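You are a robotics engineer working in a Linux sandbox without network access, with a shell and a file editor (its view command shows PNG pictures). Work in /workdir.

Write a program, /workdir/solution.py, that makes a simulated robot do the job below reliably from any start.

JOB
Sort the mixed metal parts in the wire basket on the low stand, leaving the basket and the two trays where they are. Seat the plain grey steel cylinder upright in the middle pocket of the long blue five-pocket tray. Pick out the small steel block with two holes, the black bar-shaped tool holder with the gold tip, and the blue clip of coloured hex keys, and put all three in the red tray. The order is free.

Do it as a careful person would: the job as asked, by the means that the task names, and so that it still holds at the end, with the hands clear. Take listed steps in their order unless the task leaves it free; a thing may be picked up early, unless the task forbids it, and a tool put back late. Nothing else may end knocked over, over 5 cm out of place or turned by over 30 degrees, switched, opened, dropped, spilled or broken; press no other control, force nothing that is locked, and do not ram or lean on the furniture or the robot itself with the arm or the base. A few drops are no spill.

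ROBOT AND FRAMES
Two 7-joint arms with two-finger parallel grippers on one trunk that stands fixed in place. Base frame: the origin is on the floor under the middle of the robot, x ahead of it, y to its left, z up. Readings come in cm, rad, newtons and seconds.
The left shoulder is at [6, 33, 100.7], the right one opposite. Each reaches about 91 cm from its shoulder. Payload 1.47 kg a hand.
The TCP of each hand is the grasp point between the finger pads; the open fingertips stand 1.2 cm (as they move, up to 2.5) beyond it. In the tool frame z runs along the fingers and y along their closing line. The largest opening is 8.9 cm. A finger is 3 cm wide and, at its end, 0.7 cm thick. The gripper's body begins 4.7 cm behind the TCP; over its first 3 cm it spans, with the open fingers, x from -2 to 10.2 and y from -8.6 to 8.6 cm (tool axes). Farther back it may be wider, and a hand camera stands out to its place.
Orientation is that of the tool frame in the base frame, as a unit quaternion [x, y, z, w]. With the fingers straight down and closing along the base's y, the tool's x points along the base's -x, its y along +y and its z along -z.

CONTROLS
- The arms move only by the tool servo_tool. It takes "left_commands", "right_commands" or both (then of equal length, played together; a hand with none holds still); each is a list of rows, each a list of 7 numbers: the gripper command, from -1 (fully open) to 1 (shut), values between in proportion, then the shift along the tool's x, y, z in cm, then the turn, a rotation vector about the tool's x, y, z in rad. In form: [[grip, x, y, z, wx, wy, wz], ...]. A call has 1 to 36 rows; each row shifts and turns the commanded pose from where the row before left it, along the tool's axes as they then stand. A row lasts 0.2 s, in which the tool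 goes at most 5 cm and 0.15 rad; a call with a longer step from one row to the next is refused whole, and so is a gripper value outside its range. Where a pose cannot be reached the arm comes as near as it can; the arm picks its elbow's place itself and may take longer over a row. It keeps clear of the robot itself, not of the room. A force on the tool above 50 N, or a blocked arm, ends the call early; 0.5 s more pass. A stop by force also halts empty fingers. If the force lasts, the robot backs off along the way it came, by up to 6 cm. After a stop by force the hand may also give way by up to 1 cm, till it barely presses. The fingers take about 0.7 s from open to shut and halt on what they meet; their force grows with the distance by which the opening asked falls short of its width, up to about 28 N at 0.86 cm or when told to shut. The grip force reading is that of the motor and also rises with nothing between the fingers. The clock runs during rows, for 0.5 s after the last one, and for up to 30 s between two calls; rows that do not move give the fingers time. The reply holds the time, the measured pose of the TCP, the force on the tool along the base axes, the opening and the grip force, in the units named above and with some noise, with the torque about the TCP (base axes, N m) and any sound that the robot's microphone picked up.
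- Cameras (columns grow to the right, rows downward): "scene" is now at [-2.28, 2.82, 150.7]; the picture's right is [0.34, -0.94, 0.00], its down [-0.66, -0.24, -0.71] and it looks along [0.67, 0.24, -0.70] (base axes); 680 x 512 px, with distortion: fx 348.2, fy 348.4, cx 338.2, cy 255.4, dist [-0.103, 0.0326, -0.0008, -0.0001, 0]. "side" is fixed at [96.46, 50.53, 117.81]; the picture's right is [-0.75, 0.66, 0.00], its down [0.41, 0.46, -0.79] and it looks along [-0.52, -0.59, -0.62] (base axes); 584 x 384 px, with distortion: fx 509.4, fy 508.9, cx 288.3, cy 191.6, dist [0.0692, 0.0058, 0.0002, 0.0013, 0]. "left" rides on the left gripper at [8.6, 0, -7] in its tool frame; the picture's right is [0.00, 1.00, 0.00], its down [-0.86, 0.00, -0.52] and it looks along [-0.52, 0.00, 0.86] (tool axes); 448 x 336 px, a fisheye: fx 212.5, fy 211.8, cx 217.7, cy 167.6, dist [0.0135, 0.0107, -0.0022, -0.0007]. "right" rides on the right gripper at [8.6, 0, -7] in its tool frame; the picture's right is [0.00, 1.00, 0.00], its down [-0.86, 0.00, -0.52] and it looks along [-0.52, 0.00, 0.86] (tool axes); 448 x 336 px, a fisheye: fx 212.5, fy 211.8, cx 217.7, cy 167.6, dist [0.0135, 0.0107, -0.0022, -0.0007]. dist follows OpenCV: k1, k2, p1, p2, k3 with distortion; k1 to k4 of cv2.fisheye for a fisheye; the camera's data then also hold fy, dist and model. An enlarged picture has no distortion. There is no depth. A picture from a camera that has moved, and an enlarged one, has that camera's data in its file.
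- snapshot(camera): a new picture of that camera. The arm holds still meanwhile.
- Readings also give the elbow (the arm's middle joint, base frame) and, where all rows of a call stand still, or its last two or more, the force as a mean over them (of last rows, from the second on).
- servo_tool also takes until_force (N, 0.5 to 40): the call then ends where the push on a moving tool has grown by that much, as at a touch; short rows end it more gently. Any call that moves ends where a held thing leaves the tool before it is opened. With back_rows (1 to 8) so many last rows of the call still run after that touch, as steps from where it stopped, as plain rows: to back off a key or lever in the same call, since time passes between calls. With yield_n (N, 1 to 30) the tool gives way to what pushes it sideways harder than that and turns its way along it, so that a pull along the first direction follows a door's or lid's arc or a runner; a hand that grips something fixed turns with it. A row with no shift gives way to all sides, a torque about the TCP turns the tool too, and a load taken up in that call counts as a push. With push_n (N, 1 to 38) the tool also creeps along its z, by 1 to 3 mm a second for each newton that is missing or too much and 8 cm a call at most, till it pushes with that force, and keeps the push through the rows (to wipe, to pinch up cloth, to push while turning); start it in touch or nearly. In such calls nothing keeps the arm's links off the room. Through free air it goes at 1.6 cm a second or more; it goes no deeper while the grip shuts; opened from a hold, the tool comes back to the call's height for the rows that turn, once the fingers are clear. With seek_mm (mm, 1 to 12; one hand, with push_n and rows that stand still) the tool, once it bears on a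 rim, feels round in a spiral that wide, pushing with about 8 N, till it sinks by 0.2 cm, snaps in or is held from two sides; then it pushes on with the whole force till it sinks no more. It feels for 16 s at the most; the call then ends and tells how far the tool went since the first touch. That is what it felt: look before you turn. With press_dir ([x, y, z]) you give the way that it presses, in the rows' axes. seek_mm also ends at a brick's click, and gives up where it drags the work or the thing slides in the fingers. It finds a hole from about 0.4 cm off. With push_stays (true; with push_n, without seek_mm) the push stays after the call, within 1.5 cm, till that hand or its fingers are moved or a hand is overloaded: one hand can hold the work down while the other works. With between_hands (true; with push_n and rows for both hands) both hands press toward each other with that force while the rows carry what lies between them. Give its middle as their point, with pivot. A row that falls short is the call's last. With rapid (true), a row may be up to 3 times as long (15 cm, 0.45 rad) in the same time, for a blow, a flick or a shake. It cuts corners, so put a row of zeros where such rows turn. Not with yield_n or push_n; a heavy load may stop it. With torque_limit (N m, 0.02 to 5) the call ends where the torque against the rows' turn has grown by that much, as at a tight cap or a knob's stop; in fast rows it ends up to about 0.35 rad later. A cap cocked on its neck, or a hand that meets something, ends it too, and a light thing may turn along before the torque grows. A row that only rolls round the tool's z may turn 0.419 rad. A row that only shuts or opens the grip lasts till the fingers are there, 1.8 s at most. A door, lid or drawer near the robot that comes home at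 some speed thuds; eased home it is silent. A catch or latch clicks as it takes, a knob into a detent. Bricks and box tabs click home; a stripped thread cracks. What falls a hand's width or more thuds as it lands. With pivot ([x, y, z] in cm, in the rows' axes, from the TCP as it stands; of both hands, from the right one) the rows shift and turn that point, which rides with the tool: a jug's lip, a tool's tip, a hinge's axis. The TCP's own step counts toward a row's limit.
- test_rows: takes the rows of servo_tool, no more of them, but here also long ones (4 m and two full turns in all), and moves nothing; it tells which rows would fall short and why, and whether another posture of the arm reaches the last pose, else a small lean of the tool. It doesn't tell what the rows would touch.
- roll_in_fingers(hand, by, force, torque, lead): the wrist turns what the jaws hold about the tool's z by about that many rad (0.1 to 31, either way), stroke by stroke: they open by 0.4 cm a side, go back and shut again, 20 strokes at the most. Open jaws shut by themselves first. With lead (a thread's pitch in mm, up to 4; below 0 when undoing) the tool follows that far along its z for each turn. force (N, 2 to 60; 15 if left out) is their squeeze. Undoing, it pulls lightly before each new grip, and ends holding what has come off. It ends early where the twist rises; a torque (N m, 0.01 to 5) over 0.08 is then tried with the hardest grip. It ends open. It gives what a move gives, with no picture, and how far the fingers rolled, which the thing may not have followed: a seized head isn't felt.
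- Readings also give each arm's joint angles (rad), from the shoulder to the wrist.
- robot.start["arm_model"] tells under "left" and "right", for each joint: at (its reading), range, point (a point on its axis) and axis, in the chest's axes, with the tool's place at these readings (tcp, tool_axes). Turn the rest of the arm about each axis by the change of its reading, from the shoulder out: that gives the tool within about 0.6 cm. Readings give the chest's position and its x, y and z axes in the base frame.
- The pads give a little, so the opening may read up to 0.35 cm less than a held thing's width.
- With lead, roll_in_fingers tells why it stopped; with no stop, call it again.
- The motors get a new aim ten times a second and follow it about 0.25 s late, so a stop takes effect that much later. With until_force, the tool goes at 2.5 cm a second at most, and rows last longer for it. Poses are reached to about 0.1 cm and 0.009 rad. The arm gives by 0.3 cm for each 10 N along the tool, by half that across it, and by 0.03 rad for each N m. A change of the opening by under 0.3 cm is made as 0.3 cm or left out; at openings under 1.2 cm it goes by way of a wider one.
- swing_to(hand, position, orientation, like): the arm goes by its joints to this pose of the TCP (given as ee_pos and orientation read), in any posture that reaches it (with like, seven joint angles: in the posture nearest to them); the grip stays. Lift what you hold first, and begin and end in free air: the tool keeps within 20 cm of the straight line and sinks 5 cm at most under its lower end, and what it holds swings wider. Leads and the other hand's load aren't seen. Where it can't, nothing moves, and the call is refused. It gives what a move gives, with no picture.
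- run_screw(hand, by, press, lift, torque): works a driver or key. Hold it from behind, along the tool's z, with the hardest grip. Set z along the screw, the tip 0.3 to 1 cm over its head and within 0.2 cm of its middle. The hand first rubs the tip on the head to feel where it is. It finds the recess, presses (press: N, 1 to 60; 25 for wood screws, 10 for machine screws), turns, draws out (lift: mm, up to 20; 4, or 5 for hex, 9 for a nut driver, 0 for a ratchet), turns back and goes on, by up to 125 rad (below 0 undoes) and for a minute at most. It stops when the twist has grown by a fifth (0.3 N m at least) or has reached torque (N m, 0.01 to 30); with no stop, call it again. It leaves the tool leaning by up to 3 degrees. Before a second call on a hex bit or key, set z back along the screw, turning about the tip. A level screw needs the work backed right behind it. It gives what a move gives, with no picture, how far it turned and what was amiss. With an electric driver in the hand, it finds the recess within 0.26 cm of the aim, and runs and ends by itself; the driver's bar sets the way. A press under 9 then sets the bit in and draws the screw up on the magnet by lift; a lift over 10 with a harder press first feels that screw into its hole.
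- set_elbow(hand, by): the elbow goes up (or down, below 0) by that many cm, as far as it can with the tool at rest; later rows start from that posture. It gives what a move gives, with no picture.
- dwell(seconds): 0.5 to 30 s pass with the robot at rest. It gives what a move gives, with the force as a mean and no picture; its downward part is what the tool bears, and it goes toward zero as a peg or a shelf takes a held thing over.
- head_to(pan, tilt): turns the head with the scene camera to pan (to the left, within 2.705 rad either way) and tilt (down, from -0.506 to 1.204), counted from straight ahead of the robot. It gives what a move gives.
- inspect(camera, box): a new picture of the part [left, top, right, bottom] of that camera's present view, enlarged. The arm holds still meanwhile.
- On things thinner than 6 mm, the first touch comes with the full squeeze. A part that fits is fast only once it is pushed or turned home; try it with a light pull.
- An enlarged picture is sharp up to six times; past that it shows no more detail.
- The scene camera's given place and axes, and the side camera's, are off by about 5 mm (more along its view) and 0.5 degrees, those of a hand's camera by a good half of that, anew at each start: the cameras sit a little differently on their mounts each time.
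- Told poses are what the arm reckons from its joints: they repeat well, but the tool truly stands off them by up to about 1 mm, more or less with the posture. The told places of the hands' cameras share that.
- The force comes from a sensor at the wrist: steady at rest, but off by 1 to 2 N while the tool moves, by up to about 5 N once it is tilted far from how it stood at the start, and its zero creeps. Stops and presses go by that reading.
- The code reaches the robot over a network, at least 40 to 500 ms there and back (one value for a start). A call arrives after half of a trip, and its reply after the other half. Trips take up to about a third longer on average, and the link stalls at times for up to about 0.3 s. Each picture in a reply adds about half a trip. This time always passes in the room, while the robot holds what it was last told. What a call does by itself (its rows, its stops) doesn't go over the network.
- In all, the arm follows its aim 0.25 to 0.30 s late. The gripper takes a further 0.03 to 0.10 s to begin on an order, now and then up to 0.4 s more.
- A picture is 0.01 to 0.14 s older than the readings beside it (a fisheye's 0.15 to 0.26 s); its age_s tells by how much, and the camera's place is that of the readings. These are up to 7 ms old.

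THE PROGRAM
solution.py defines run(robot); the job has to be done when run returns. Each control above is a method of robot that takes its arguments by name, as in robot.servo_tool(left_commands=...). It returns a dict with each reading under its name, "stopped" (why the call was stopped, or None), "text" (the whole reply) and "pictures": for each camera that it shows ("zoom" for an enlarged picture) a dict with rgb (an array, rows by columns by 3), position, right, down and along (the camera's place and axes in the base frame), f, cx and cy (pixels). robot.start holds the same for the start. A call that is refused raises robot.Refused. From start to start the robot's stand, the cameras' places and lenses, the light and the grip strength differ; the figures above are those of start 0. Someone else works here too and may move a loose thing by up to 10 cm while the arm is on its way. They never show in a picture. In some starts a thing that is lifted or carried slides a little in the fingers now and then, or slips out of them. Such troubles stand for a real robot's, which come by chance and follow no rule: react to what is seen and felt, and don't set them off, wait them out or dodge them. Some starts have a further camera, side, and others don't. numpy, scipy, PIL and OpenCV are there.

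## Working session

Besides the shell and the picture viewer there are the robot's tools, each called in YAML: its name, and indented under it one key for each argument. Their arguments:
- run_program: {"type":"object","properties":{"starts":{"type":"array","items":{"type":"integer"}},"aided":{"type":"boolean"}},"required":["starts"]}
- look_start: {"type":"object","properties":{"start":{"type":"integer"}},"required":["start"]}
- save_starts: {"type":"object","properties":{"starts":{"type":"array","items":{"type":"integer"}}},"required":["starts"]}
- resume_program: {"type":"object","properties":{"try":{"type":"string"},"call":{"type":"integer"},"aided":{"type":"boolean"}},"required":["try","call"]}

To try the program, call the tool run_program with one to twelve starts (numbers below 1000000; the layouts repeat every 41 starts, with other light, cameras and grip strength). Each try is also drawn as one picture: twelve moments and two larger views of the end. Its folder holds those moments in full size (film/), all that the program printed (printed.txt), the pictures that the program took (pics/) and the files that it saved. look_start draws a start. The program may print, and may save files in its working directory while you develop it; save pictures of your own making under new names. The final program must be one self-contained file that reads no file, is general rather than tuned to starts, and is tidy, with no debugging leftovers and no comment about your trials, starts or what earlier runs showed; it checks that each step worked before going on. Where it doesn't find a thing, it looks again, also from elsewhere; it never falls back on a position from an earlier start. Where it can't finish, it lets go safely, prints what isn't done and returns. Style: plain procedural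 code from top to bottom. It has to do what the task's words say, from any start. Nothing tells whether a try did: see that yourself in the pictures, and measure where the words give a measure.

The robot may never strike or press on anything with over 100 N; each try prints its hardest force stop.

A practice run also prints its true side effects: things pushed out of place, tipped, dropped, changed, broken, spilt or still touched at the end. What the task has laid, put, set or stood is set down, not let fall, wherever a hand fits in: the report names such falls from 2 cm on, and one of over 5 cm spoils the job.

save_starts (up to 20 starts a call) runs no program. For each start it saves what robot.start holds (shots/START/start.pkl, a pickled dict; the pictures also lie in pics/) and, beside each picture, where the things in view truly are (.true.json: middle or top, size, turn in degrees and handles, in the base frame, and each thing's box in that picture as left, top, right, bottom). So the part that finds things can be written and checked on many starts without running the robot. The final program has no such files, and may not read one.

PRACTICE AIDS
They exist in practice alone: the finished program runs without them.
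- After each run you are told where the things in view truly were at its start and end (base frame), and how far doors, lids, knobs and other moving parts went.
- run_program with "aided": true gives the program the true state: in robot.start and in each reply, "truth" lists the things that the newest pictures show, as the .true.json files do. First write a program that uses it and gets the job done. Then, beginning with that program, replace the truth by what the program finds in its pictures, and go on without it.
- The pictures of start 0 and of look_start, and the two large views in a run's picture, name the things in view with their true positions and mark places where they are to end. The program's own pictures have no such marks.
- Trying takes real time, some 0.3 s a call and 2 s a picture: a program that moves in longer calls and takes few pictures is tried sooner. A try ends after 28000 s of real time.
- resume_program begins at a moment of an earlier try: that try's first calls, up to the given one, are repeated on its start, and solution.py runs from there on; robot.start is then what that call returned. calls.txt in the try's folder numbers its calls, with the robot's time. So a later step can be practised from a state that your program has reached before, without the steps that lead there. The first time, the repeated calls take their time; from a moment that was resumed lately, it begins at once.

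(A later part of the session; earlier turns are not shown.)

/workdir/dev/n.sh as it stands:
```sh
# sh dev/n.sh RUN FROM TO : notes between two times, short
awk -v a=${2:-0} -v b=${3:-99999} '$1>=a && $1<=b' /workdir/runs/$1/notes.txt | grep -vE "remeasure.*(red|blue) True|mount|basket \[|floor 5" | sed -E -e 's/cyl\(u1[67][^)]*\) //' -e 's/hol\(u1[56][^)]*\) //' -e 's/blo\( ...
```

```bash
cd /workdir; sh dev/n.sh 023_start51 130 1400
```

```text
 137.2 blu(u-0.9 v0.2 az45) red(u-10.8 v0.3 az45) key(u7.0 v4.4 z1.4 az-135 t0) 
 137.2 PLAN keys right final cost 1.53 pick (u7.0 v-1.0 z3.7 az45 t35) place (u-10.3 v-2.8 z4.1 az45 t35) drop 0.0 2s
 158.0 remeasure #24 keys True 0.65 **[-1.07 -1.06 0.02] a0 t0/0
 164.7 load #25 keys shift 0.06 swing 0 e0.06
 167.7 SABOTAGE keys (u3.6 v4.2 z8.6 az-135 t0)
 169.2 PRINT Trouble: let go on purpose | 
 190.1 blu(u-0.9 v0.2 az45) red(u-10.8 v0.3 az45) key(u4.8 v3.3 z1.4 az-130 t-0) 
 190.1 PLAN keys right final cost 2.31 pick (u4.8 v-2.1 z4.3 az58 t34) place (u-10.3 v-2.8 z4.1 az45 t35) drop 0.0 3s
 210.8 remeasure #30 keys True 0.74 **[-0.9 -1.13 0.02] a-0 t0/0
 217.4 load #31 keys shift 3.45 swing 17 e0.14
 219.9 lower 2.37
 223.4 PRINT Trouble: the hex key clip has slid in the fingers | 
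 242.5 blu(u-0.9 v0.2 az45) red(u-10.8 v0.3 az45) key(u4.4 v2.8 z1.4 az-132 t0) 
 242.5 PLAN keys right final cost 2.34 pick (u4.6 v-2.6 z4.3 az56 t34) place (u-10.3 v-2.8 z4.1 az45 t35) drop 0.0 3s
 264.0 remeasure #36 keys True 0.73 **[0.86 1.05 0.02] a0 t0/0
 270.8 load #37 keys shift 2.99 swing 13 e0.05
 273.2 lower 2.70
 276.4 PRINT Trouble: the hex key clip has slid in the fingers | 
 295.8 blu(u-0.9 v0.2 az45) red(u-10.8 v0.3 az45) key(u3.9 v2.3 z1.4 az-136 t0) 
 295.8 PLAN keys right final cost 2.48 pick (u4.4 v-3.2 z4.3 az52 t34) place (u-10.3 v-2.8 z4.1 az45 t35) drop 0.0 3s
 318.8 remeasure #42 keys True 0.75 **[-0.74 -0.74 0.02] a1 t0/0
 325.4 load #43 keys shift 3.14 swing 14 e0.14
 327.8 lower 2.31
 331.2 PRINT Trouble: the hex key clip has slid in the fingers | 
 351.7 blu(u-1.3 v0.1 az43) red(u-10.8 v0.3 az45) key(u3.5 v1.8 z1.4 az-138 t0) 
 351.7 PLAN keys right final cost 2.33 pick (u4.2 v-3.7 z4.3 az50 t34) place (u-10.3 v-2.8 z4.1 az45 t35) drop 0.0 3s
 375.9 remeasure #48 keys True 0.72 **[0.86 0.78 0.02] a-0 t0/0
 382.6 load #49 keys shift 3.70 swing 21 **[-0.07 0.12 0.35] a1 t24/18
 386.1 lower 1.02
 389.4 PRINT Trouble: the hex key clip has slid in the fingers | 
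 408.4 blu(u-1.9 v0.0 az41) red(u-10.8 v0.3 az45) key(u3.5 v1.7 z1.4 az-138 t0) 
 408.4 PLAN block left relay cost 0.81 pick (u7.0 v-8.1 z3.3 az45 t-0) place (u9.9 v-2.8 z3.3 az15 t-0) drop 0.0 2s
 435.1 remeasure #54 block True 0.49 **[1.67 1.69 0.02] a0 t0/0
 441.6 load #55 block shift 0.01 swing 0 e0.06
 448.4 load #56 block shift 0.03 swing 0 e0.10
 448.4 aim cost 0.33 of inf (u9.9 v-2.8 z3.3 az15 t0) drop 0.0
 455.8 lower 0.07
 475.4 blu(u-1.9 v0.0 az41) red(u-10.8 v0.3 az45) key(u3.5 v1.7 z1.4 az-138 t0) blo(u10.0 v-3.0 z0.9 az15 t-0)
 475.4 PLAN block right final cost 0.21 pick (u10.3 v-3.5 z3.3 az15 t27) place (u-11.3 v-5.3 z3.7 az40 t27) drop 0.0 1s
 498.2 remeasure #61 block True 0.43 **[2.01 0.57 0.02] a0 t0/0
 504.7 load #62 block shift 0.09 swing 0 e0.12
 507.7 SABOTAGE block (u3.2 v-3.6 z8.1 az23 t0)
 509.2 PRINT Trouble: let go on purpose | 
 528.4 survey #66 views 4 | blo 0.69 **[ 0.05 -0.05 0.44] a-0 t4/180
 528.4 blu(u-2.1 v0.0 az42) red(u-10.8 v0.3 az45) key(u3.5 v1.9 z1.4 az-136 t0) blo(u3.5 v-9.6 z1.3 az41 t1)
 528.4 PLAN block right relay cost 1.97 pick (u4.2 v-10.2 z4.2 az41 t1) place (u10.5 v-6.3 z3.3 az-15 t0) drop 0.0 3s
 551.0 remeasure #67 block True 0.44 **[-1.32 -1.13 0.4 ] a3 t4/180
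 557.9 PRINT Trouble: the fingers did not close on the steel block as they should | 
 577.6 survey #71 views 4 | blo 0.62 **[0.08 0.01 0.02] a-1 t0/180
 577.6 blu(u-2.1 v0.0 az42) red(u-10.8 v0.3 az45) key(u3.5 v1.9 z1.4 az-136 t0) blo(u2.5 v-9.5 z0.9 az43 t0)
 577.6 PLAN block right relay cost 2.87 pick (u3.5 v-8.9 z4.3 az46 t7) place (u10.0 v-3.9 z3.5 az45 t8) drop 0.0 4s
 602.0 remeasure #72 block True 0.40 **[1.38 1.26 0.02] a-1 t0/180
 608.9 PRINT Trouble: the fingers did not close on the steel block as they should | 
 628.5 survey #76 views 4 | blo 0.61 **[0.03 0.02 0.02] a-0 t0/180
 628.5 blu(u-2.7 v0.0 az44) red(u-10.8 v0.3 az46) key(u3.5 v1.9 z1.4 az-136 t0) blo(u1.4 v-9.6 z0.9 az44 t0)
 628.5 PLAN block right relay cost 2.86 pick (u2.4 v-10.5 z4.1 az44 t0) place (u10.9 v-6.5 z3.3 az-15 t0) drop 0.0 3s
 651.0 remeasure #77 block True 0.46 **[1.05 1.09 0.02] a0 t0/180
 657.9 PRINT Trouble: the fingers did not close on the steel block as they should | 
 677.6 survey #81 views 4 | blo 0.63 **[0.04 0.03 0.02] a0 t0/180
 677.6 blu(u-3.4 v0.1 az47) red(u-10.8 v0.3 az45) key(u3.5 v1.9 z1.4 az-136 t0) blo(u0.3 v-9.5 z0.9 az-133 t0)
 677.6 PLAN block right relay cost 2.99 pick (u1.4 v-8.6 z4.3 az50 t7) place (u10.0 v-3.5 z3.5 az45 t8) drop 0.0 4s
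 701.3 remeasure #82 block True 0.41 **[1.3 1.38 0.02] a2 t0/180
 708.1 PRINT Trouble: the fingers did not close on the steel block as they should | 
 727.8 survey #86 views 4 | blo 0.65 **[0.05 0.03 0.02] a-0 t0/180
 727.8 blu(u-4.1 v0.2 az50) red(u-11.4 v0.5 az49) key(u3.5 v1.9 z1.4 az-136 t0) blo(u-0.9 v-9.5 z0.9 az50 t-0)
 727.8 PLAN holder right final cost 0.58 pick (u16.1 v-5.1 z3.3 az45 t27) place (u-10.7 v-5.1 z3.7 az41 t27) drop 0.0 5s
 754.4 remeasure #87 holder True 0.67 **[-0.8 -0.77 -0.03] a0 t0/0
 761.0 load #88 holder shift 0.06 swing 0 e0.06
 764.8 SABOTAGE holder (u3.2 v-1.2 z9.1 az43 t-0)
 766.5 PRINT Trouble: let go on purpose | 
 786.6 survey #92 views 4 | blo 0.64 **[ 0.05 -0.02 0.02] a0 t0/180
 786.6 blu(u-4.1 v0.2 az50) red(u-11.4 v0.5 az49) key(u3.5 v1.9 z1.4 az-136 t0) hol(u3.5 v-8.4 z2.7 az40 t14) blo(u-1.0 v-9.5 z0.9 az50 t0)
 786.6 PLAN holder left relay cost 0.82 pick (u3.6 v-8.9 z5.2 az40 t4) place (u10.0 v-1.3 z3.6 az45 t-10) drop 0.0 5s
 817.0 remeasure #93 holder True 0.72 **[0.63 0.51 0.64] a0 t14/15
 823.4 load #94 holder shift 0.00 swing 0 e0.13
 831.8 load #95 holder shift 0.03 swing 0 e0.12
 831.8 aim cost 0.29 of inf (u10.0 v-1.3 z3.6 az45 t-10) drop 0.0
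 838.8 lower 0.21
 858.5 survey #99 views 4 | blo 0.64 **[0.06 0.02 0.02] a0 t0/180
 858.5 blu(u-4.1 v0.2 az50) red(u-11.4 v0.5 az49) key(u3.5 v2.0 z1.4 az-136 t0) hol(u10.1 v-1.6 z1.0 az45 t-0) blo(u-0.9 v-9.5 z0.9 az50 t-0)
 858.5 PLAN holder right final cost 0.59 pick (u10.1 v-5.4 z3.3 az45 t27) place (u-10.7 v-5.1 z3.7 az41 t27) drop 0.0 5s
 886.7 remeasure #100 holder True 0.70 **[-0.83 -0.73 -0.03] a-0 t0/0
 893.1 load #101 holder shift 0.02 swing 0 e0.04
 904.8 load #103 holder shift 0.01 swing 0 e0.04
 904.8 aim cost -1.04 of 1.60 (u-10.7 v-5.2 z3.6 az41 t27) drop 0.0
 913.2 lower 0.04
 926.1 survey #107 views 4 | blo 0.65 **[0.02 0.01 0.02] a0 t0/180
 926.1 blu(u-4.1 v0.2 az50) red(u-11.4 v0.5 az49) key(u3.5 v1.9 z1.4 az-136 t0) hol[-1.8 0.7 1. ]0 blo(u-0.9 v-9.5 z0.9 az50 t0)
 926.1 PLAN cylinder left relay cost 0.63 pick (u17.1 v7.6 z4.8 az-45 t-0) place (u10.0 v7.5 z4.8 az-40 t0) drop 0.0 4s
 955.6 remeasure #108 cylinder True 0.74 e0.18
 962.4 load #109 cylinder shift 0.52 swing 8 **[-0.08 0.16 0.33] a0 t7/0
 966.1 PRINT Trouble: the left hand was stopped on its way
 967.8 aim cost 0.03 of inf (u14.3 v7.5 z4.5 az-40 t-8) drop 0.0
 970.9 PRINT Trouble: the left hand was stopped on its way
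 994.7 survey #113 views 4 | blo 0.64 **[0.01 0.09 0.02] a0 t0/180
 994.7 blu(u-4.2 v0.0 az50) red(u-11.6 v0.3 az49) cyl(u15.0 v7.4 z3.0 az-46 t0) key(u3.3 v1.8 z1.4 az-136 t0) hol[-1.8 0.7 1. ]0 blo(u-1.1 v-9.7 z0.9 az50 t0)
 994.7 PLAN cylinder left final cost 0.75 pick (u15.0 v6.8 z5.2 az45 t31) place (u-3.6 v-0.2 z5.6 az-24 t31) drop 0.0 2s
1021.7 remeasure #114 cylinder True 0.13 **[-1.84 0.26 0.02] a0 t0/0
1028.4 load #115 cylinder shift 0.02 swing 0 e0.12
1032.2 SABOTAGE cylinder (u4.2 v3.5 z9.9 az-84 t-0)
1033.7 PRINT Trouble: let go on purpose | 
1054.5 survey #119 views 4 | blo 0.64 **[0.02 0.07 0.02] a0 t0/180
1054.5 blu(u-4.2 v0.0 az50) red(u-11.6 v0.3 az49) cyl(u3.9 v3.4 z6.0 az-44 t1) key(u3.3 v1.7 z1.4 az-136 t0) hol[-1.8 0.7 1. ]0 blo(u-1.1 v-9.7 z0.9 az50 t0)
1054.5 PLAN cylinder left final cost 0.63 pick (u4.0 v3.4 z8.2 az-45 t36) place (u-4.2 v0.0 z5.6 az-41 t35) drop 0.0 2s
1082.1 remeasure #120 cylinder True 0.68 e0.14
1089.6 load #121 cylinder shift 0.09 swing 0 e0.17
1094.8 load #123 cylinder shift 0.06 swing 0 e0.23
1094.8 aim cost 0.00 of 3.00 (u-4.3 v0.1 z5.6 az-41 t35) drop 0.0
1100.0 lower 0.17
1120.8 survey #127 views 4 | blo 0.65 **[-0. 0.07 0.02] a0 t0/180
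1120.8 blu(u-4.2 v0.0 az50) red(u-11.6 v0.3 az49) cyl(u-4.2 v-0.1 z3.4 az-43 t0) key(u3.3 v1.7 z1.4 az-136 t0) hol[-1.8 0.7 1. ]0 blo(u-1.1 v-9.7 z0.9 az50 t0)
1120.8 PLAN keys right final cost 8.45 pick (u3.4 v-3.3 z3.7 az44 t35) place (u-10.9 v-2.2 z6.1 az45 t35) drop 0.0 2s
1144.7 remeasure #128 keys True 0.65 **[-1.06 -1.04 0.02] a0 t0/0
1151.5 load #129 keys shift 0.03 swing 0 e0.08
1157.1 remeasure #131 holder True 0.27 **[-1.3 -1.16 -0.03] a-0 t0/0
1157.1 load #131 keys shift 0.03 swing 0 e0.09
1157.1 aim cost 7.07 of 9.96 (u-10.9 v-2.2 z6.1 az45 t35) drop 0.0
1164.6 lower 0.31
1220.7 survey #143 views 12 | blo 0.67 **[-0.01 0.02 0.02] a0 t0/180
1220.7 blu(u-4.2 v-0.0 az50) red(u-11.6 v0.3 az49) cyl(u-4.2 v-0.1 z3.4 az-32 t0) key[2.5 0.5 3.7]-3 hol[-1.7 0.6 1. ]0 blo(u-1.1 v-9.7 z0.9 az50 t0)
1220.7 PLAN block right relay cost 2.19 pick (u-0.2 v-10.0 z4.1 az50 t0) place (u2.5 v-9.2 z3.3 az45 t-0) drop 0.0 3s
1258.7 remeasure #144 block True 0.48 **[0.97 1.23 0.02] a1 t0/180
1265.6 PRINT Trouble: the fingers did not close on the steel block as they should | 
1331.3 survey #156 views 12 | blo 0.66 **[ 0.05 -0.03 0.02] a0 t0/180
1331.3 blu(u-4.8 v0.2 az52) red(u-12.1 v0.6 az52) cyl(u-4.8 v0.1 z3.4 az-43 t0) key[2.5 0.5 3.7]-3 hol[-1.7 0.9 1. ]0 blo(u-2.1 v-9.7 z0.9 az52 t0)
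1331.3 PLAN block right relay cost 2.36 pick (u-1.0 v-8.8 z4.1 az52 t0) place (u1.0 v-9.5 z3.3 az45 t-0) drop 0.0 3s
1364.9 remeasure #157 block True 0.45 **[1.22 1.49 0.02] a0 t0/180
1371.9 PRINT Trouble: the fingers did not close on the steel block as they should | 
```

```bash
cd /workdir && wc -l src/*.py && cat src/a_head.py src/b_geom.py
```

```text
   77 src/a_head.py
  269 src/b_geom.py
  295 src/c_vision.py
  285 src/d_plan.py
  151 src/e_move.py
  136 src/f_look.py
  217 src/g_task.py
 1430 total
"""Sort the parts in the wire basket: the cylinder into the middle pocket, the rest into the red tray.

Lengths are in cm and angles in rad. A pose is a 4 x 4 matrix in the base frame. Each thing's own
frame sits in its middle, with x along its length and z up when it lies or stands as usual.
"""
from collections import Counter
from itertools import product
from types import SimpleNamespace

import cv2
import numpy as np
from scipy.ndimage import gaussian_filter1d, maximum_filter1d
from scipy.spatial.transform import Rotation

# ---------------------------------------------------------------- what is known about the things

SIZE = {
    "keys": np.array([10.5, 3.6, 2.8]),
    "block": np.array([5.6, 2.6, 1.8]),
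    "holder": np.array([12.0, 2.0, 2.0]),
    "cylinder": np.array([4.5, 4.5, 6.0]),
    "red": np.array([17.0, 9.0, 4.0]),
    "blue": np.array([25.6, 5.4, 1.6]),
}
WEIGHT = {"keys": 1.6, "block": 2.0, "holder": 3.7, "cylinder": 7.3}
WORDS = {"keys": "hex key clip", "block": "steel block", "holder": "tool holder",
         "cylinder": "steel cylinder", "red": "red tray", "blue": "pocket tray"}
PARTS = ("keys", "block", "holder", "cylinder")
TRAYS = ("blue", "red")
WALL, FLOOR = 0.3, 0.4                # how thick these are in both trays
RIM = np.array([27.8, 17.5, 14.4])    # the basket's rim: half length, half width, height
RIM_RADIUS = 0.45
TRAY_SIDE = {"keys": 1, "block": -1}  # the red tray's wall that a part lies against
TRAY_PITCH = {"keys": [0], "block": [0], "holder": [0, 5, 10]}  # in degrees, as a part goes into that tray
TRAY_YAW = {"keys": [0, 4, -4], "block": [0, 5, -5], "holder": [0, -4, -8]}

# ---------------------------------------------------------------- and about the robot

SHOULDER = {"left": np.array([6.0, 33.0, 100.7]), "right": np.array([6.0, -33.0, 100.7])}
UPPER_ARM, FOREARM = 29.76, 35.11     # shoulder to elbow, and elbow to wrist joint
FOREARM_KINK = 0.223                  # between the latter line and the forearm's axis
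WRIST_BACK, WRIST_ASIDE = 24.67, 7.6  # the wrist joint behind the TCP and off the tool's axis
WRIST_RADIUS = 3.9
FULL_OPENING = 8.9
PAD_HALF, FINGER = 1.55, 1.4           # half a pad's width, and a finger's thickness
TILTS = np.radians([-30, -20, -10, 0, 8, 15, 19, 23, 27, 31, 35])
HOVER = 4.4                           # the height over a grasp from which the hand takes a last look
RISES = (0.0, HOVER / 2, HOVER)
SAG = 1.3                             # extra room under a load, in case it slides in the fingers
RELEASE = 0.5                         # how much the fingers open to let go
TOUCH, BUMP, SHOVE = 2.0, 4.0, 12.0   # the forces (N) that end a careful move, a low travel and a push
PARK_HEIGHT = 92.0
GATE_HEIGHT = 22.0                    # over the basket's floor, where the elbow may swing
ELBOW_UP = [0.0, -0.3, 0.0, 2.4, 0.0, 0.8, 0.0]
CORNERS = np.array(list(product((-1.0, 1.0), repeat=3)))
UP = np.array([0.0, 0.0, 1.0])

# ---------------------------------------------------------------- and about pictures

COLOURS = ["red", "blue", "yellow", "grey", "dark", "shine", "black", "any"]
ALIKE = {"keys": ["blue"], "blue": ["keys"], "block": ["cylinder", "holder"], "cylinder": ["block", "holder"]}
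RUN = 14                              # points along each short run of an edge
WIDE, COARSE, FINE = (3, 2, 1.2), (1.2, 0.7), (0.4, 0.3)  # how far from an edge the picture is searched, step by step
FREE = np.diag([1.0, 1.0, 1.0, 0.3, 0.3, 0.3])
FLAT, LEVEL = FREE[[0, 1, 5]], FREE[[0, 1, 2, 5]]
CLEAR, FAINT = 0.45, 0.3              # how well a thing must show: at a first look, and at the least
HEAD_TURNS = [(0.0, 0.9), (0.5, 0.9), (-0.5, 0.9), (0.0, 0.6), (0.0, 1.15)]
VIEWPOINTS = [[(6, -12), (-9, -12)], [(14, -6), (-2, -3)], [(-15, -6), (2, -18)]]  # over the basket, in pairs


class Trouble(Exception):
    """A step did not work; the job looks again and starts that step anew."""


class Slip(Trouble):
    """A part has slid in the fingers, or out of them."""


# ---------------------------------------------------------------- poses


def shift(x=0.0, y=0.0, z=0.0):
    pose = np.eye(4)
    pose[:3, 3] = x, y, z
    return pose


def turn(x=0.0, y=0.0, z=0.0):
    pose = np.eye(4)
    pose[:3, :3] = Rotation.from_rotvec([x, y, z]).as_matrix()
    return pose


def nudged(pose, step):
    """The pose shifted by step[:3] and turned about its own middle by step[3:], in base axes."""
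    result = turn(*step[3:6]) @ pose
    result[:3, 3] = pose[:3, 3] + step[:3]
    return result


def raised(poses, height):
    return shift(z=height) @ poses


def carried(pose, points):
    return np.asarray(points) @ pose[:3, :3].T + pose[:3, 3]


def heading(pose):
    return np.arctan2(pose[1, 0], pose[0, 0])


def lean(tilt):
    """The tool with its camera ahead and its fingers down, leaning forward by tilt."""
    return turn(y=-tilt) @ turn(x=np.pi)


def difference(start, end):
    """The shift and the rotation vector, in base axes, that lead from one pose to another."""
    return np.r_[end[:3, 3] - start[:3, 3], Rotation.from_matrix(end[:3, :3] @ start[:3, :3].T).as_rotvec()]


def between(start, end, step, swing):
    """Poses on the straight way to end, at most step cm and swing rad apart."""
    way = difference(start, end)
    count = int(max(1, np.ceil(np.linalg.norm(way[:3]) / step), np.ceil(np.linalg.norm(way[3:]) / swing)))
    return [nudged(start, way * (i + 1) / count) for i in range(count)]


def half_height(name, pose):
    """How far a thing in this pose reaches below its middle."""
    if name == "cylinder":
        return SIZE[name][2] / 2 * abs(pose[2, 2]) + SIZE[name][0] / 2 * np.hypot(pose[2, 0], pose[2, 1])
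    return np.abs(pose[2, :3]) @ SIZE[name] / 2


def lying_frames(name, pose):
    """The thing's frame renamed so that z is its most upward axis, with the sizes along the new axes.

    There is one for each way that x can point; the fingers close along y.
    """
    if name == "cylinder":
        axis = pose[:3, 2] * np.sign(pose[2, 2] + 1e-9)
        frame = pose.copy()
        if axis[2] > 0.7:
            across = np.cross(axis, [1.0, 0.0, 0.0])
            across /= np.linalg.norm(across)
            frame[:3, :3] = np.column_stack([np.cross(across, axis), across, axis])
            return [(frame @ turn(z=angle), SIZE[name]) for angle in np.radians(range(0, 360, 15))]
        across = np.cross(UP, axis) / np.linalg.norm(axis[:2])
        frame[:3, :3] = np.column_stack([axis, across, np.cross(axis, across)])
        return [(frame @ turn(z=angle), SIZE[name][::-1]) for angle in (0, np.pi)]
    top = np.argmax(np.abs(pose[2, :3]))
    frames = []
    for first, sign in product([k for k in range(3) if k != top], (1, -1)):
        x, z = pose[:3, first] * sign, pose[:3, top] * np.sign(pose[2, top])
        frame = pose.copy()
        frame[:3, :3] = np.column_stack([x, np.cross(z, x), z])
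        frames.append((frame, SIZE[name][[first, 3 - first - top, top]]))
    return frames


# ---------------------------------------------------------------- shapes as boxes, and gaps between them


def spans(*limits):
    """Middles and half sizes of boxes given as (x0, x1, y0, y1, z0, z1)."""
    limits = np.array(limits, float).reshape(-1, 3, 2)
    return limits.mean(2), np.abs(limits[:, :, 1] - limits[:, :, 0]) / 2


def fingertip(width):
    """How far the fingertips stand beyond the TCP; they swing back as they open."""
    return np.sqrt(5.47 ** 2 - (width / 2 - 0.75) ** 2) - 2.9


def hand_shape(width):
    tip, inner = fingertip(width), width / 2
    knuckle = np.interp(width, [0, 3.3, 5.6, 8.9], [5.3, 6.7, 7.7, 8.6])
    limits = []
    for s in (1, -1):
        limits += [(-PAD_HALF, PAD_HALF, s * inner, s * (inner + 0.7), tip - 4.1, tip),
                   (-0.85, 0.85, s * (inner + 0.7), s * (inner + 1.4), tip - 4.1, tip - 0.75),
                   (-1.4, 1.4, s * (inner + 0.3), s * (inner + 1.9), tip - 6.5, tip - 4.0),
                   (-1.0, 1.0, s * (inner + 1.5), s * (inner + 3.2), tip - 7.0, tip - 4.8),
                   (-0.7, 0.7, s * (inner + 3.0), s * knuckle, tip - 11.0, tip - 5.8)]
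    limits += [(-2.9, 2.9, -5.2, 5.2, -8, -4.7), (-3.35, 3.35, -5.2, 5.2, -12, -8),
               (-3.8, 3.8, -5.2, 5.2, -15.5, -12), (-3.8, 3.8, -5.4, 3.8, -21.5, -15.5),
               (-5.7, -3.3, -2.2, 2.2, -12, -8),
               (7.4, 10.9, -1.5, 1.5, -10.0, -6.7), (3.3, 8.0, -0.6, 0.6, -12.8, -9)]
    return spans(*limits)


def thing_boxes(name, pose):
    """A thing as a list of (pose, half size)."""
    half = SIZE[name] / 2
    if name == "cylinder":
        return [(pose @ turn(z=k * np.pi / 4), half * [1, np.tan(np.pi / 8), 1]) for k in range(4)]
    if name != "red":
        return [(pose, half)]
    x, y, z = half
    middles, halves = spans((-x, x, -y, y, -z, FLOOR - z), (-x, x, y - WALL, y, -z, z), (-x, x, -y, WALL - y, -z, z),
                            (x - WALL, x, -y, y, -z, z), (-x, WALL - x, -y, y, -z, z))
    return [(pose @ shift(*middle), size) for middle, size in zip(middles, halves)]


def basket_boxes(basket):
    """The basket's four walls, its handles, and the room taken by the bracket beside it."""
    x, y, z = RIM
    r = RIM_RADIUS
    limits = [(14, x + 10, -y - 9, -y - 3.6, z + 6.5, z + 12)]
    for s in (1, -1):
        limits += [(-x, x, s * (y - r), s * (y + r), 0, z + r - 0.15), (s * (x - r), s * (x + r), -y, y, 0, z + r),
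                   (s * x, s * (x + 1.7), -12, 12, z, z + 6.8)]
    return [(basket @ shift(*middle), size) for middle, size in zip(*spans(*limits))]


def surroundings(job, without=(), room=0.15):
    """Everything that hand and load must keep off, each box with the room to be left around it."""
    boxes = [(job.basket @ shift(z=-5), np.array([RIM[0], RIM[1], 5.0]), 0.2)]
    boxes += [(*box, 0.5) for box in basket_boxes(job.basket)]
    for name, pose in job.poses.items():
        if name not in without:
            boxes += [(*box, room) for box in thing_boxes(name, pose)]
    return boxes


def gaps(poses, shape, boxes):
    """For each pose of a shape, its least spare distance from the boxes (separating axes)."""
    poses = np.asarray(poses, np.float32).reshape(-1, 4, 4)
    middles, halves = (np.asarray(part, np.float32).reshape(-1, 3) for part in shape)
    least = np.full(len(poses), 9.0, np.float32)
    own_axes = np.broadcast_to(np.eye(3, dtype=np.float32), (len(poses), 3, 3))
    for pose, half, room in boxes:
        axes = pose[:3, :3].T.astype(np.float32) @ poses[:, :3, :3]
        offset = (pose[:3, 3].astype(np.float32) - poses[:, None, :3, 3]) @ poses[:, :3, :3]
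        mixed = np.cross(own_axes[:, :, None], axes[:, None]).reshape(-1, 9, 3)
        length = np.linalg.norm(mixed, axis=2, keepdims=True)
        lines = np.concatenate([own_axes, axes, np.where(length > 0.02, mixed / (length + 1e-9), axes[:, :1])], 1)
        extent = np.abs(lines @ axes.transpose(0, 2, 1)) @ half.astype(np.float32)
        apart = np.abs(lines @ offset.transpose(0, 2, 1) - lines @ middles.T) - np.abs(lines) @ halves.T
        least = np.minimum(least, (apart - extent[:, :, None]).max(1).min(1) - room)
    return least


def thing_gaps(name, poses, boxes):
    return np.min([gaps(poses @ pose, (np.zeros(3), half), boxes) for pose, half in thing_boxes(name, np.eye(4))], 0)


def unit(vectors):
    return vectors / (np.linalg.norm(vectors, axis=-1, keepdims=True) + 1e-9)


def spare_reach(hand, tools):
    """The reach left at each tool pose; below zero also where the wrist would twist or lean too far."""
    tools = np.reshape(tools, (-1, 4, 4))
    back = SHOULDER[hand] - tools[:, :3, 3] + WRIST_BACK * tools[:, :3, 2]
    along = np.sum(back * tools[:, :3, 2], 1)
    aside = np.linalg.norm(back - along[:, None] * tools[:, :3, 2], axis=1)
    spare = UPPER_ARM + FOREARM - 0.25 - np.hypot(along, aside - WRIST_ASIDE)
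    facing = np.sum(unit(tools[:, :2, 3] - SHOULDER[hand][:2]) * tools[:, :2, 0], 1)
    return np.where((facing > -0.55) & (tools[:, 2, 2] < -0.7), spare, -9.0)


def wrist_gaps(job, tools, joint, hinge, forearm):
    """The spare room between the wrist, taken as a few balls, and what stands up around the basket."""
    behind = tools[:, :3, 3] - WRIST_BACK * tools[:, :3, 2]
    balls = np.stack([behind + 4.2 * tools[:, :3, 2], behind - 1.6 * tools[:, :3, 2], joint + 3 * hinge, joint - hinge,
                      joint - 5 * hinge, joint - 4 * hinge + 6 * forearm, joint + 12 * forearm], 1)
    outside = [np.abs(carried(np.linalg.inv(pose), balls)) - half for pose, half in basket_boxes(job.basket)]
    return np.linalg.norm(np.maximum(outside, 0), axis=3).min((0, 2)) - WRIST_RADIUS - 0.5


def wrist_posture(hand, tools, swivel):
    """The wrist's joint, its hinge and the forearm's direction, with the elbow turned so far from straight up."""
    z = tools[:, :3, 2]
    joint = behind = tools[:, :3, 3] - WRIST_BACK * z
    for _ in range(4):
        back = SHOULDER[hand] - joint
        length = np.linalg.norm(back, axis=1, keepdims=True)
        bend = np.arccos(np.minimum((FOREARM ** 2 + length ** 2 - UPPER_ARM ** 2) / (2 * FOREARM * length), 1))
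        left = unit(np.cross(back, UP))
        elbow = np.cross(left, back / length) * np.cos(swivel) + left * np.sin(swivel)
        forearm = back / length * np.cos(bend + FOREARM_KINK) + elbow * np.sin(bend + FOREARM_KINK)
        hinge = unit(np.cross(z, forearm))
        joint = behind + WRIST_ASIDE * np.cross(hinge, z)
    return joint, hinge, forearm


def hand_gaps(job, hand, tools, width, boxes):
    """The spare room of the hand among the boxes, and of the wrist in the better of two postures."""
    tools = np.reshape(tools, (-1, 4, 4))
    wrist = np.maximum(*[wrist_gaps(job, tools, *wrist_posture(hand, tools, swivel)) for swivel in (0.0, 0.3)])
    return np.minimum(gaps(tools, hand_shape(width), boxes), wrist - 0.3)


# ---------------------------------------------------------------- the arm's joints


def arm_pose(job, hand, joints):
    """The tool's pose at these joint angles, the joints' points and axes, and how the joints move the tool."""
    model = job.robot.start["arm_model"][hand]
    points, axes = np.array([*model["point"], model["tcp"]]), np.array([*model["axis"], *model["tool_axes"]])
    for i, change in enumerate(joints - model["at"]):
        rotation = cv2.Rodrigues(axes[i] * change)[0]
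        points[i + 1:] = (points[i + 1:] - points[i]) @ rotation.T + points[i]
        axes[i + 1:] = axes[i + 1:] @ rotation.T
    points += job.robot.start["chest position"]
    tool = shift(*points[7])
    tool[:3, :3] = axes[7:].T
    return tool, points, axes, np.r_[np.cross(axes[:7], points[7] - points[:7]).T, axes[:7].T]


def joints_at(job, hand, joints, goal):
    """The joint angles at a pose near by: the arm gets there with the least turn of its joints."""
    for _ in range(2):
        tool, _, _, slopes = arm_pose(job, hand, joints)
        damping = np.diag([0.3] * 3 + [3e-5] * 3)
        joints = joints + slopes.T @ np.linalg.solve(slopes @ slopes.T + damping, difference(tool, goal))
    return joints


def arm_room(job, hand, joints, way):
    """The least spare room of the wrist as the arm goes through the poses of the way from these joint angles."""
    states = []
    for before, after in zip(way, way[1:]):
        for pose in between(before, after, 2.0, 0.1):
            joints = joints_at(job, hand, joints, pose)
            _, points, axes, _ = arm_pose(job, hand, joints)
            states.append((pose, points[5], axes[5], -axes[4]))
    return wrist_gaps(job, *map(np.array, zip(*states))).min()


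def postures(job, hand, joints):
    """Other joint angles for the same pose of the tool, with the elbow swung ever farther to either side."""
    tool = arm_pose(job, hand, joints)[0]
    found = []
    for sign in (1, -1):
        swung, direction = joints, sign * np.eye(7)[2]
        for count in range(1, 31):
            free = np.linalg.svd(arm_pose(job, hand, swung)[3])[2][-1]
            direction = free * np.sign(free @ direction)
            swung = joints_at(job, hand, swung + 0.1 * direction, tool)
            if count % 3 == 0 and abs(swung[2]) < 0.9 and np.abs(swung[[4, 6]]).max() < 2.6:
                found.append(swung)
    return found
```

```bash
cd /workdir && cat src/d_plan.py
```

```text
# ---------------------------------------------------------------- choosing grasps and places


def tightness(spare, enough):
    """A cost that grows from 0 to 1 as the spare room shrinks from enough to nothing."""
    return np.clip(1 - spare / enough, 0, 1) ** 2


def pad_depth(width, tilt):
    """How far the pads' lowest corner is below the TCP."""
    return fingertip(width) * np.cos(tilt) + PAD_HALF * abs(np.sin(tilt))


def hold_cost(name, size, tool):
    """How poorly the pads hold a thing, given the tool's pose in one of the thing's lying frames."""
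    across, along = np.meshgrid(np.linspace(-1.45, 1.45, 15), fingertip(size[1]) - np.linspace(0.1, 4.0, 20))
    pad = carried(tool, np.column_stack([across.ravel(), 0 * across.ravel(), along.ravel()]))[:, [0, 2]]
    face, least = size[[0, 2]] / 2, 2.0
    if name == "cylinder":
        face, least = np.where(face > 2.5, face, 0.3), 1.3
    patch = pad[np.all(np.abs(pad) <= face, axis=1)]
    area = len(patch) * 0.0425
    if area < least:
        return np.inf
    middle = patch.mean(0)
    twist = WEIGHT[name] * abs(middle[0]) / np.linalg.norm(patch - middle, axis=1).mean()
    return np.inf if twist > 18 else twist / 18 + (least / area) ** 2


def holds(name, pose, roll=0.0):
    """The ways in which the pads could take a thing in this pose, with the hand leaning sideways by roll.

    Each has its cost, the tool's pose, the width between the pads, and the thing's pose in the tool's frame.
    """
    found = []
    for frame, size in lying_frames(name, pose):
        if size[1] > 6:
            continue
        standing = size[2] > 5
        offsets = (-1.2, -0.6, 0.0) if name == "cylinder" and standing else np.arange(-size[0] / 2 - 1, 3, 0.4)
        lifts = (2.4, 3.0) if standing else (0.3, 0.8, 1.3)
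        for tilt, offset, lift in product(TILTS, offsets, lifts):
            local = shift(offset, 0, lift + pad_depth(size[1], tilt) - size[2] / 2) @ lean(tilt)
            cost = hold_cost(name, size, local) + 0.3 * abs(tilt) + 4 * abs(roll) + (size[1] > size[0] + 0.1)
            if np.isfinite(cost):
                tool = frame @ raised(turn(x=roll), abs(np.sin(roll)) * (size[1] / 2 + 1.2)) @ local
                found.append(SimpleNamespace(cost=cost, tool=tool, width=size[1],
                                             opening=size[1] + size[2] * abs(np.sin(roll)) * (name != "cylinder"),
                                             held=np.linalg.inv(frame @ local) @ pose))
    return found


def grasps(job, name, hand):
    """Those holds that this hand reaches and has room for, cheapest first, each with the opening to come with."""
    pose = job.poses[name]
    boxes = surroundings(job, without=[name]) + [(*box, -0.1) for box in thing_boxes(name, pose)]
    found = []
    for roll in (0.0, 0.2, -0.2, 0.4, -0.4):
        options = holds(name, pose, roll)
        tools = np.array([option.tool for option in options])
        reach = spare_reach(hand, tools)
        for play, opening in product((1.6, 0.7), {option.opening for option in options}):
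            todo = np.flatnonzero((reach > 0) & [option.opening == opening for option in options])
            room = np.min([hand_gaps(job, hand, raised(tools[todo], rise), opening + spare, boxes)
                           for rise, spare in [(0, 0.3), *product(RISES, [play])]], 0)
            for i, spare in zip(todo[room > 0], room[room > 0]):
                options[i].cost += tightness(reach[i], 1.5) + 0.5 * tightness(spare, 0.3) + 0.5 * (play < 1)
                options[i].cost += sum(np.exp(-np.sum((difference(tools[i], tool) / [1, 1, 1, 0.15, 0.15, 0.15]) ** 2))
                                       for tool in job.failed_grasps)
                options[i].play = play
                found.append(options[i])
                reach[i] = -1
        if len(found) > 10:
            break
    return sorted(found, key=lambda grasp: grasp.cost)


def tray_frame(job):
    """A frame on the red tray's floor, with x along the tray and away from the right shoulder."""
    frame = job.poses["red"] @ shift(z=FLOOR - SIZE["red"][2] / 2)
    if frame[:3, 0] @ (frame[:3, 3] - SHOULDER["right"]) < 0:
        frame = frame @ turn(z=np.pi)
    return frame


def tray_corners(job, name):
    return carried(np.linalg.inv(tray_frame(job)) @ job.poses[name], CORNERS * SIZE[name] / 2)


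def tray_width(job, name):
    """The length of that side of a part which lies most nearly across the red tray."""
    return SIZE[name][np.abs(tray_frame(job)[:3, 1] @ job.poses[name][:3, :3]).argmax()]


def wall_gap(job, name):
    """How much room a part in the red tray would free by lying flush against its wall."""
    return SIZE["red"][1] / 2 - WALL - tray_width(job, name) - np.min(TRAY_SIDE[name] * tray_corners(job, name)[:, 1])


def resting_ways(name, pose):
    """Turns of a thing's own frame that lay it lengthwise along x, the same side up as now if it lies."""
    frames = [(frame, size) for frame, size in lying_frames(name, pose) if size[0] == SIZE[name].max()]
    if frames:
        return [(np.linalg.inv(frame) @ pose, size) for frame, size in frames]
    return [(turn(x=x) @ turn(z=z), SIZE[name]) for x, z in product((0, np.pi), repeat=2)]


def tray_places(job, name):
    """Poses for a part in the red tray, with their costs and the height each is let go above its rest.

    The three parts only just fit side by side: the clip goes forward by one wall, the block back by the
    other, and the holder, nose first, between them. Lower places are always preferred.
    """
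    frame, inside = tray_frame(job), SIZE["red"][:2] / 2 - WALL
    others = [(*box, 0.0) for other in job.poses.keys() - {name, *TRAYS} for box in thing_boxes(other, job.poses[other])]
    side = TRAY_SIDE.get(name, 0)
    poses, costs, drops = [], [], []
    for way, size in resting_ways(name, job.poses[name]):
        length, across = inside[0] - size[0] / 2 - 0.4, inside[1] - size[1] / 2 - 1.9
        for pitch, yaw in np.radians(list(product(TRAY_PITCH[name], TRAY_YAW[name]))):
            grid = np.array(list(product(np.linspace(-length, length, 26 if side else 6),
                                         np.linspace(-across, across, 5 if side else 37))))
            low = size[0] / 2 * np.sin(pitch) + size[2] / 2 * np.cos(pitch)
            turned = turn(z=yaw) @ turn(y=pitch) @ way
            level = np.array([frame @ shift(x, y, low) @ turned for x, y in grid])
            rest, spare = np.full(len(grid), 9.0), np.zeros(len(grid))
            for height in np.arange(4.0, -0.01, -0.2):
                room = thing_gaps(name, raised(level, height), others)
                free = (room > -0.08) & ((rest <= height + 0.21) | (height > 3.99))
                rest[free], spare[free] = height, room[free]
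            cost = 3 * rest + 6 * pitch + abs(yaw) - 3 * np.minimum(spare, 0.4)
            if side:
                cost += (2.0 if side > 0 else 0.4) * (length - side * grid[:, 0]) + 0.5 * (across - side * grid[:, 1])
                cost += 8 * max(-side * yaw, 0)
            for drop in (0.0, 0.6, 1.2):
                poses += [raised(pose, height + drop) for pose, height in zip(level[rest < 5], rest[rest < 5])]
                costs += list(cost[rest < 5] + 2 * drop)
                drops += [drop] * np.sum(rest < 5)
    return np.array(poses), np.array(costs), np.array(drops)


def pocket_pose(job):
    """The cylinder's pose when it is seated in the middle pocket."""
    return job.poses["blue"] @ shift(z=FLOOR + (SIZE["cylinder"][2] - SIZE["blue"][2]) / 2)


def final_places(job, name):
    if name != "cylinder":
        return tray_places(job, name)
    seat = shift(*pocket_pose(job)[:3, 3])
    poses = np.array([seat @ turn(z=z) @ turn(x=x) for z in np.radians(range(0, 360, 5)) for x in (0, np.pi)])
    return poses, np.zeros(len(poses)), np.zeros(len(poses))


def floor_places(job, name):
    """Free places on the basket's floor for a part; a cylinder that has fallen over is tipped up till it rights itself."""
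    ways = [way for way, _ in resting_ways(name, job.poses[name])]
    if name != "cylinder":
        ways = ways[:1]
    elif abs(job.poses[name][2, 2]) > 0.7:
        ways = [turn(), turn(x=np.pi)]
    else:
        ways = [turn(y=-1.3) @ way for way in ways]
    poses = []
    for way, z in product(ways, np.radians(range(0, 360, 30))):
        turned = shift(z=half_height(name, way)) @ turn(z=z) @ way
        poses += [job.basket @ shift(x, y) @ turned for x in np.arange(-22, 23, 1.5) for y in np.arange(-10.5, 11, 1.5)]
    poses = np.array(poses)
    room = thing_gaps(name, poses, surroundings(job, without=[name], room=0.8)[1:])
    keep = (room > 0) & ~is_over(job, "red", poses)
    away = np.linalg.norm(poses[keep, :2, 3] - job.poses[name][:2, 3], axis=1)
    return poses[keep], 0.03 * away + tightness(room[keep], 1.5), np.zeros(keep.sum())


def swing_between(tools, other):
    """The angle between the fingers' closing lines."""
    return np.arccos(np.clip(tools[..., :3, 1] @ other[:3, 1], -1, 1))


def best_pairs(job, name, hand, options, places, count=1, slack=0.0):
    """The cheapest pairs of a hold and a place at which the hand reaches, fits and can open, with margins less slack."""
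    poses, place_costs, drops = places
    if not options or not len(poses):
        return []
    boxes = surroundings(job, without=[name], room=0.1)
    pairs = []
    for g, grasp in enumerate(options):
        tools = poses @ np.linalg.inv(grasp.held)
        reach = spare_reach(hand, tools) + slack
        cost = grasp.cost + place_costs + 0.7 * tightness(reach, 1.0) + 0.1 * swing_between(tools, grasp.tool)
        pairs += [np.column_stack([cost, 0 * cost + g, np.arange(len(poses))])[reach > 0]]
    pairs = np.concatenate(pairs)
    pairs = pairs[np.argsort(pairs[:, 0])][:150000]
    to_tool = np.linalg.inv([option.held for option in options])
    found = []
    for start in range(0, len(pairs), 1500):
        if len(found) >= count and found[count - 1].cost < pairs[start, 0] + 0.2:
            break
        costs, g, p = pairs[start:start + 1500].T
        g, p = g.astype(int), p.astype(int)
        tools, widths = poses[p] @ to_tool[g], np.array([options[k].width for k in g])
        room = np.full(len(g), 9.0)
        for width, rise in product(set(widths), RISES):
            todo = (widths == width) & (room > 0)
            spare = hand_gaps(job, hand, raised(tools[todo], rise), width + RELEASE, boxes) + slack
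            room[todo] = np.minimum(room[todo], spare)
        found += [SimpleNamespace(cost=costs[i] + tightness(room[i], 0.3), hand=hand, grasp=options[g[i]],
                                  tool=tools[i], pose=poses[p[i]], drop=drops[p[i]]) for i in np.flatnonzero(room > 0)]
        found.sort(key=lambda pair: pair.cost)
    return found[:count]


def relay_places(job, name, ideal):
    """Places on the basket's floor from which a part can be taken with one of the ideal holds."""
    poses, costs, drops = floor_places(job, name)
    onward = np.full(len(poses), np.inf)
    boxes = surroundings(job, without=[name])
    for pair in ideal[:3]:
        for flip in (turn(), turn(z=np.pi), turn(x=np.pi), turn(y=np.pi)):
            tools = poses @ flip @ np.linalg.inv(pair.grasp.held)
            reach = spare_reach(pair.hand, tools)
            todo = np.flatnonzero(reach > 0.5)
            room = np.min([hand_gaps(job, pair.hand, raised(tools[todo], rise), pair.grasp.width + 2.6, boxes)
                           for rise in (0.6, HOVER)], 0)
            cost = pair.cost - ideal[0].cost + tightness(reach[todo], 2.5) + tightness(room, 0.8)
            cost += np.maximum(swing_between(tools[todo], pair.tool) - 0.7, 0)
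            onward[todo] = np.minimum(onward[todo], np.where(room > 0, cost, np.inf))
    keep = np.isfinite(onward)
    return poses[keep], (costs + onward)[keep], drops[keep]


def plan_part(job, name, tolerance):
    """The next move for a part: to its final place, or to a stop from which that can be done much better."""
    def cheapest(options, places, count=1):
        pairs = [pair for hand in SHOULDER for pair in best_pairs(job, name, hand, options[hand], places, count)]
        return sorted(pairs, key=lambda pair: pair.cost)

    options = {hand: grasps(job, name, hand) for hand in SHOULDER}
    places = final_places(job, name)
    direct = cheapest(options, places)
    ideal = cheapest(dict.fromkeys(SHOULDER, holds(name, job.poses[name])), places, 10)
    if direct:
        # A wide turn on the way lets the elbow drift, so it is better made at a stop.
        cost = direct[0].cost + max(swing_between(direct[0].tool, direct[0].grasp.tool) - 0.7, 0)
        if not ideal or cost < ideal[0].cost + tolerance:
            return direct[0], None
    stops = relay_places(job, name, ideal) if ideal else floor_places(job, name)
    relay = cheapest({hand: options[hand][:150] for hand in SHOULDER}, stops)
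    if relay:
        return relay[0], stops
    if direct:
        return direct[0], None
    raise Trouble(f"there is no way to move the {WORDS[name]}")


def plan_slide(job, name):
    """How to slide a part that lies in the red tray over to its wall, to make room for the next one.

    The hand either closes on wall and part together, one finger outside, or pushes with shut fingers.
    """
    side, frame = TRAY_SIDE[name], tray_frame(job)
    corners, width = tray_corners(job, name), tray_width(job, name)
    outside, far = SIZE["red"][1] / 2, (side * corners[:, 1]).min()
    span = outside - far + 0.8
    squeeze = (outside + 0.4 - span / 2, span), (outside - (width + WALL) / 2, width + WALL)
    push = (far - FINGER - 0.4, 0.0), (outside - WALL - width - FINGER + 0.4, 0.0)
    boxes, beside = surroundings(job, room=0.1), surroundings(job, without=["red", name], room=0.1)
    best = None
    for hand, way, tilt, x, lift in product(SHOULDER, (squeeze, push), TILTS, np.arange(-7, 7, 0.2), (0.3, 0.8, 1.3)):
        (first, wide), (last, narrow) = way
        tip = x + fingertip(narrow) * np.sin(tilt) + PAD_HALF * np.cos(tilt) * np.array([-1, 1])
        overlap = min(tip[1], corners[:, 0].max()) - max(tip[0], corners[:, 0].min())
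        cost = 0.15 * abs(tip.mean() - corners[:, 0].mean()) + 0.3 * abs(tilt) + lift - 0.5 * overlap + (way is push)
        if wide > FULL_OPENING or overlap < 1 or lift + 0.8 + 0.6 * (way is push) > corners[:, 2].max():
            continue
        start, end = (frame @ shift(x, side * y, lift + pad_depth(narrow, tilt)) @ lean(tilt) for y in (first, last))
        reach = spare_reach(hand, [start, end]).min()
        if reach > 0 and (not best or cost < best.cost):
            room = min(hand_gaps(job, hand, [raised(start, rise) for rise in RISES], wide, boxes).min(),
                       hand_gaps(job, hand, [raised(end, rise) for rise in RISES], min(narrow + 0.8, wide), beside).min())
            cost += tightness(reach, 0.5) + tightness(room, 0.3)
            if room > 0 and (not best or cost < best.cost):
                best = SimpleNamespace(cost=cost, hand=hand, start=start, end=end, wide=wide, narrow=narrow)
    return best
```

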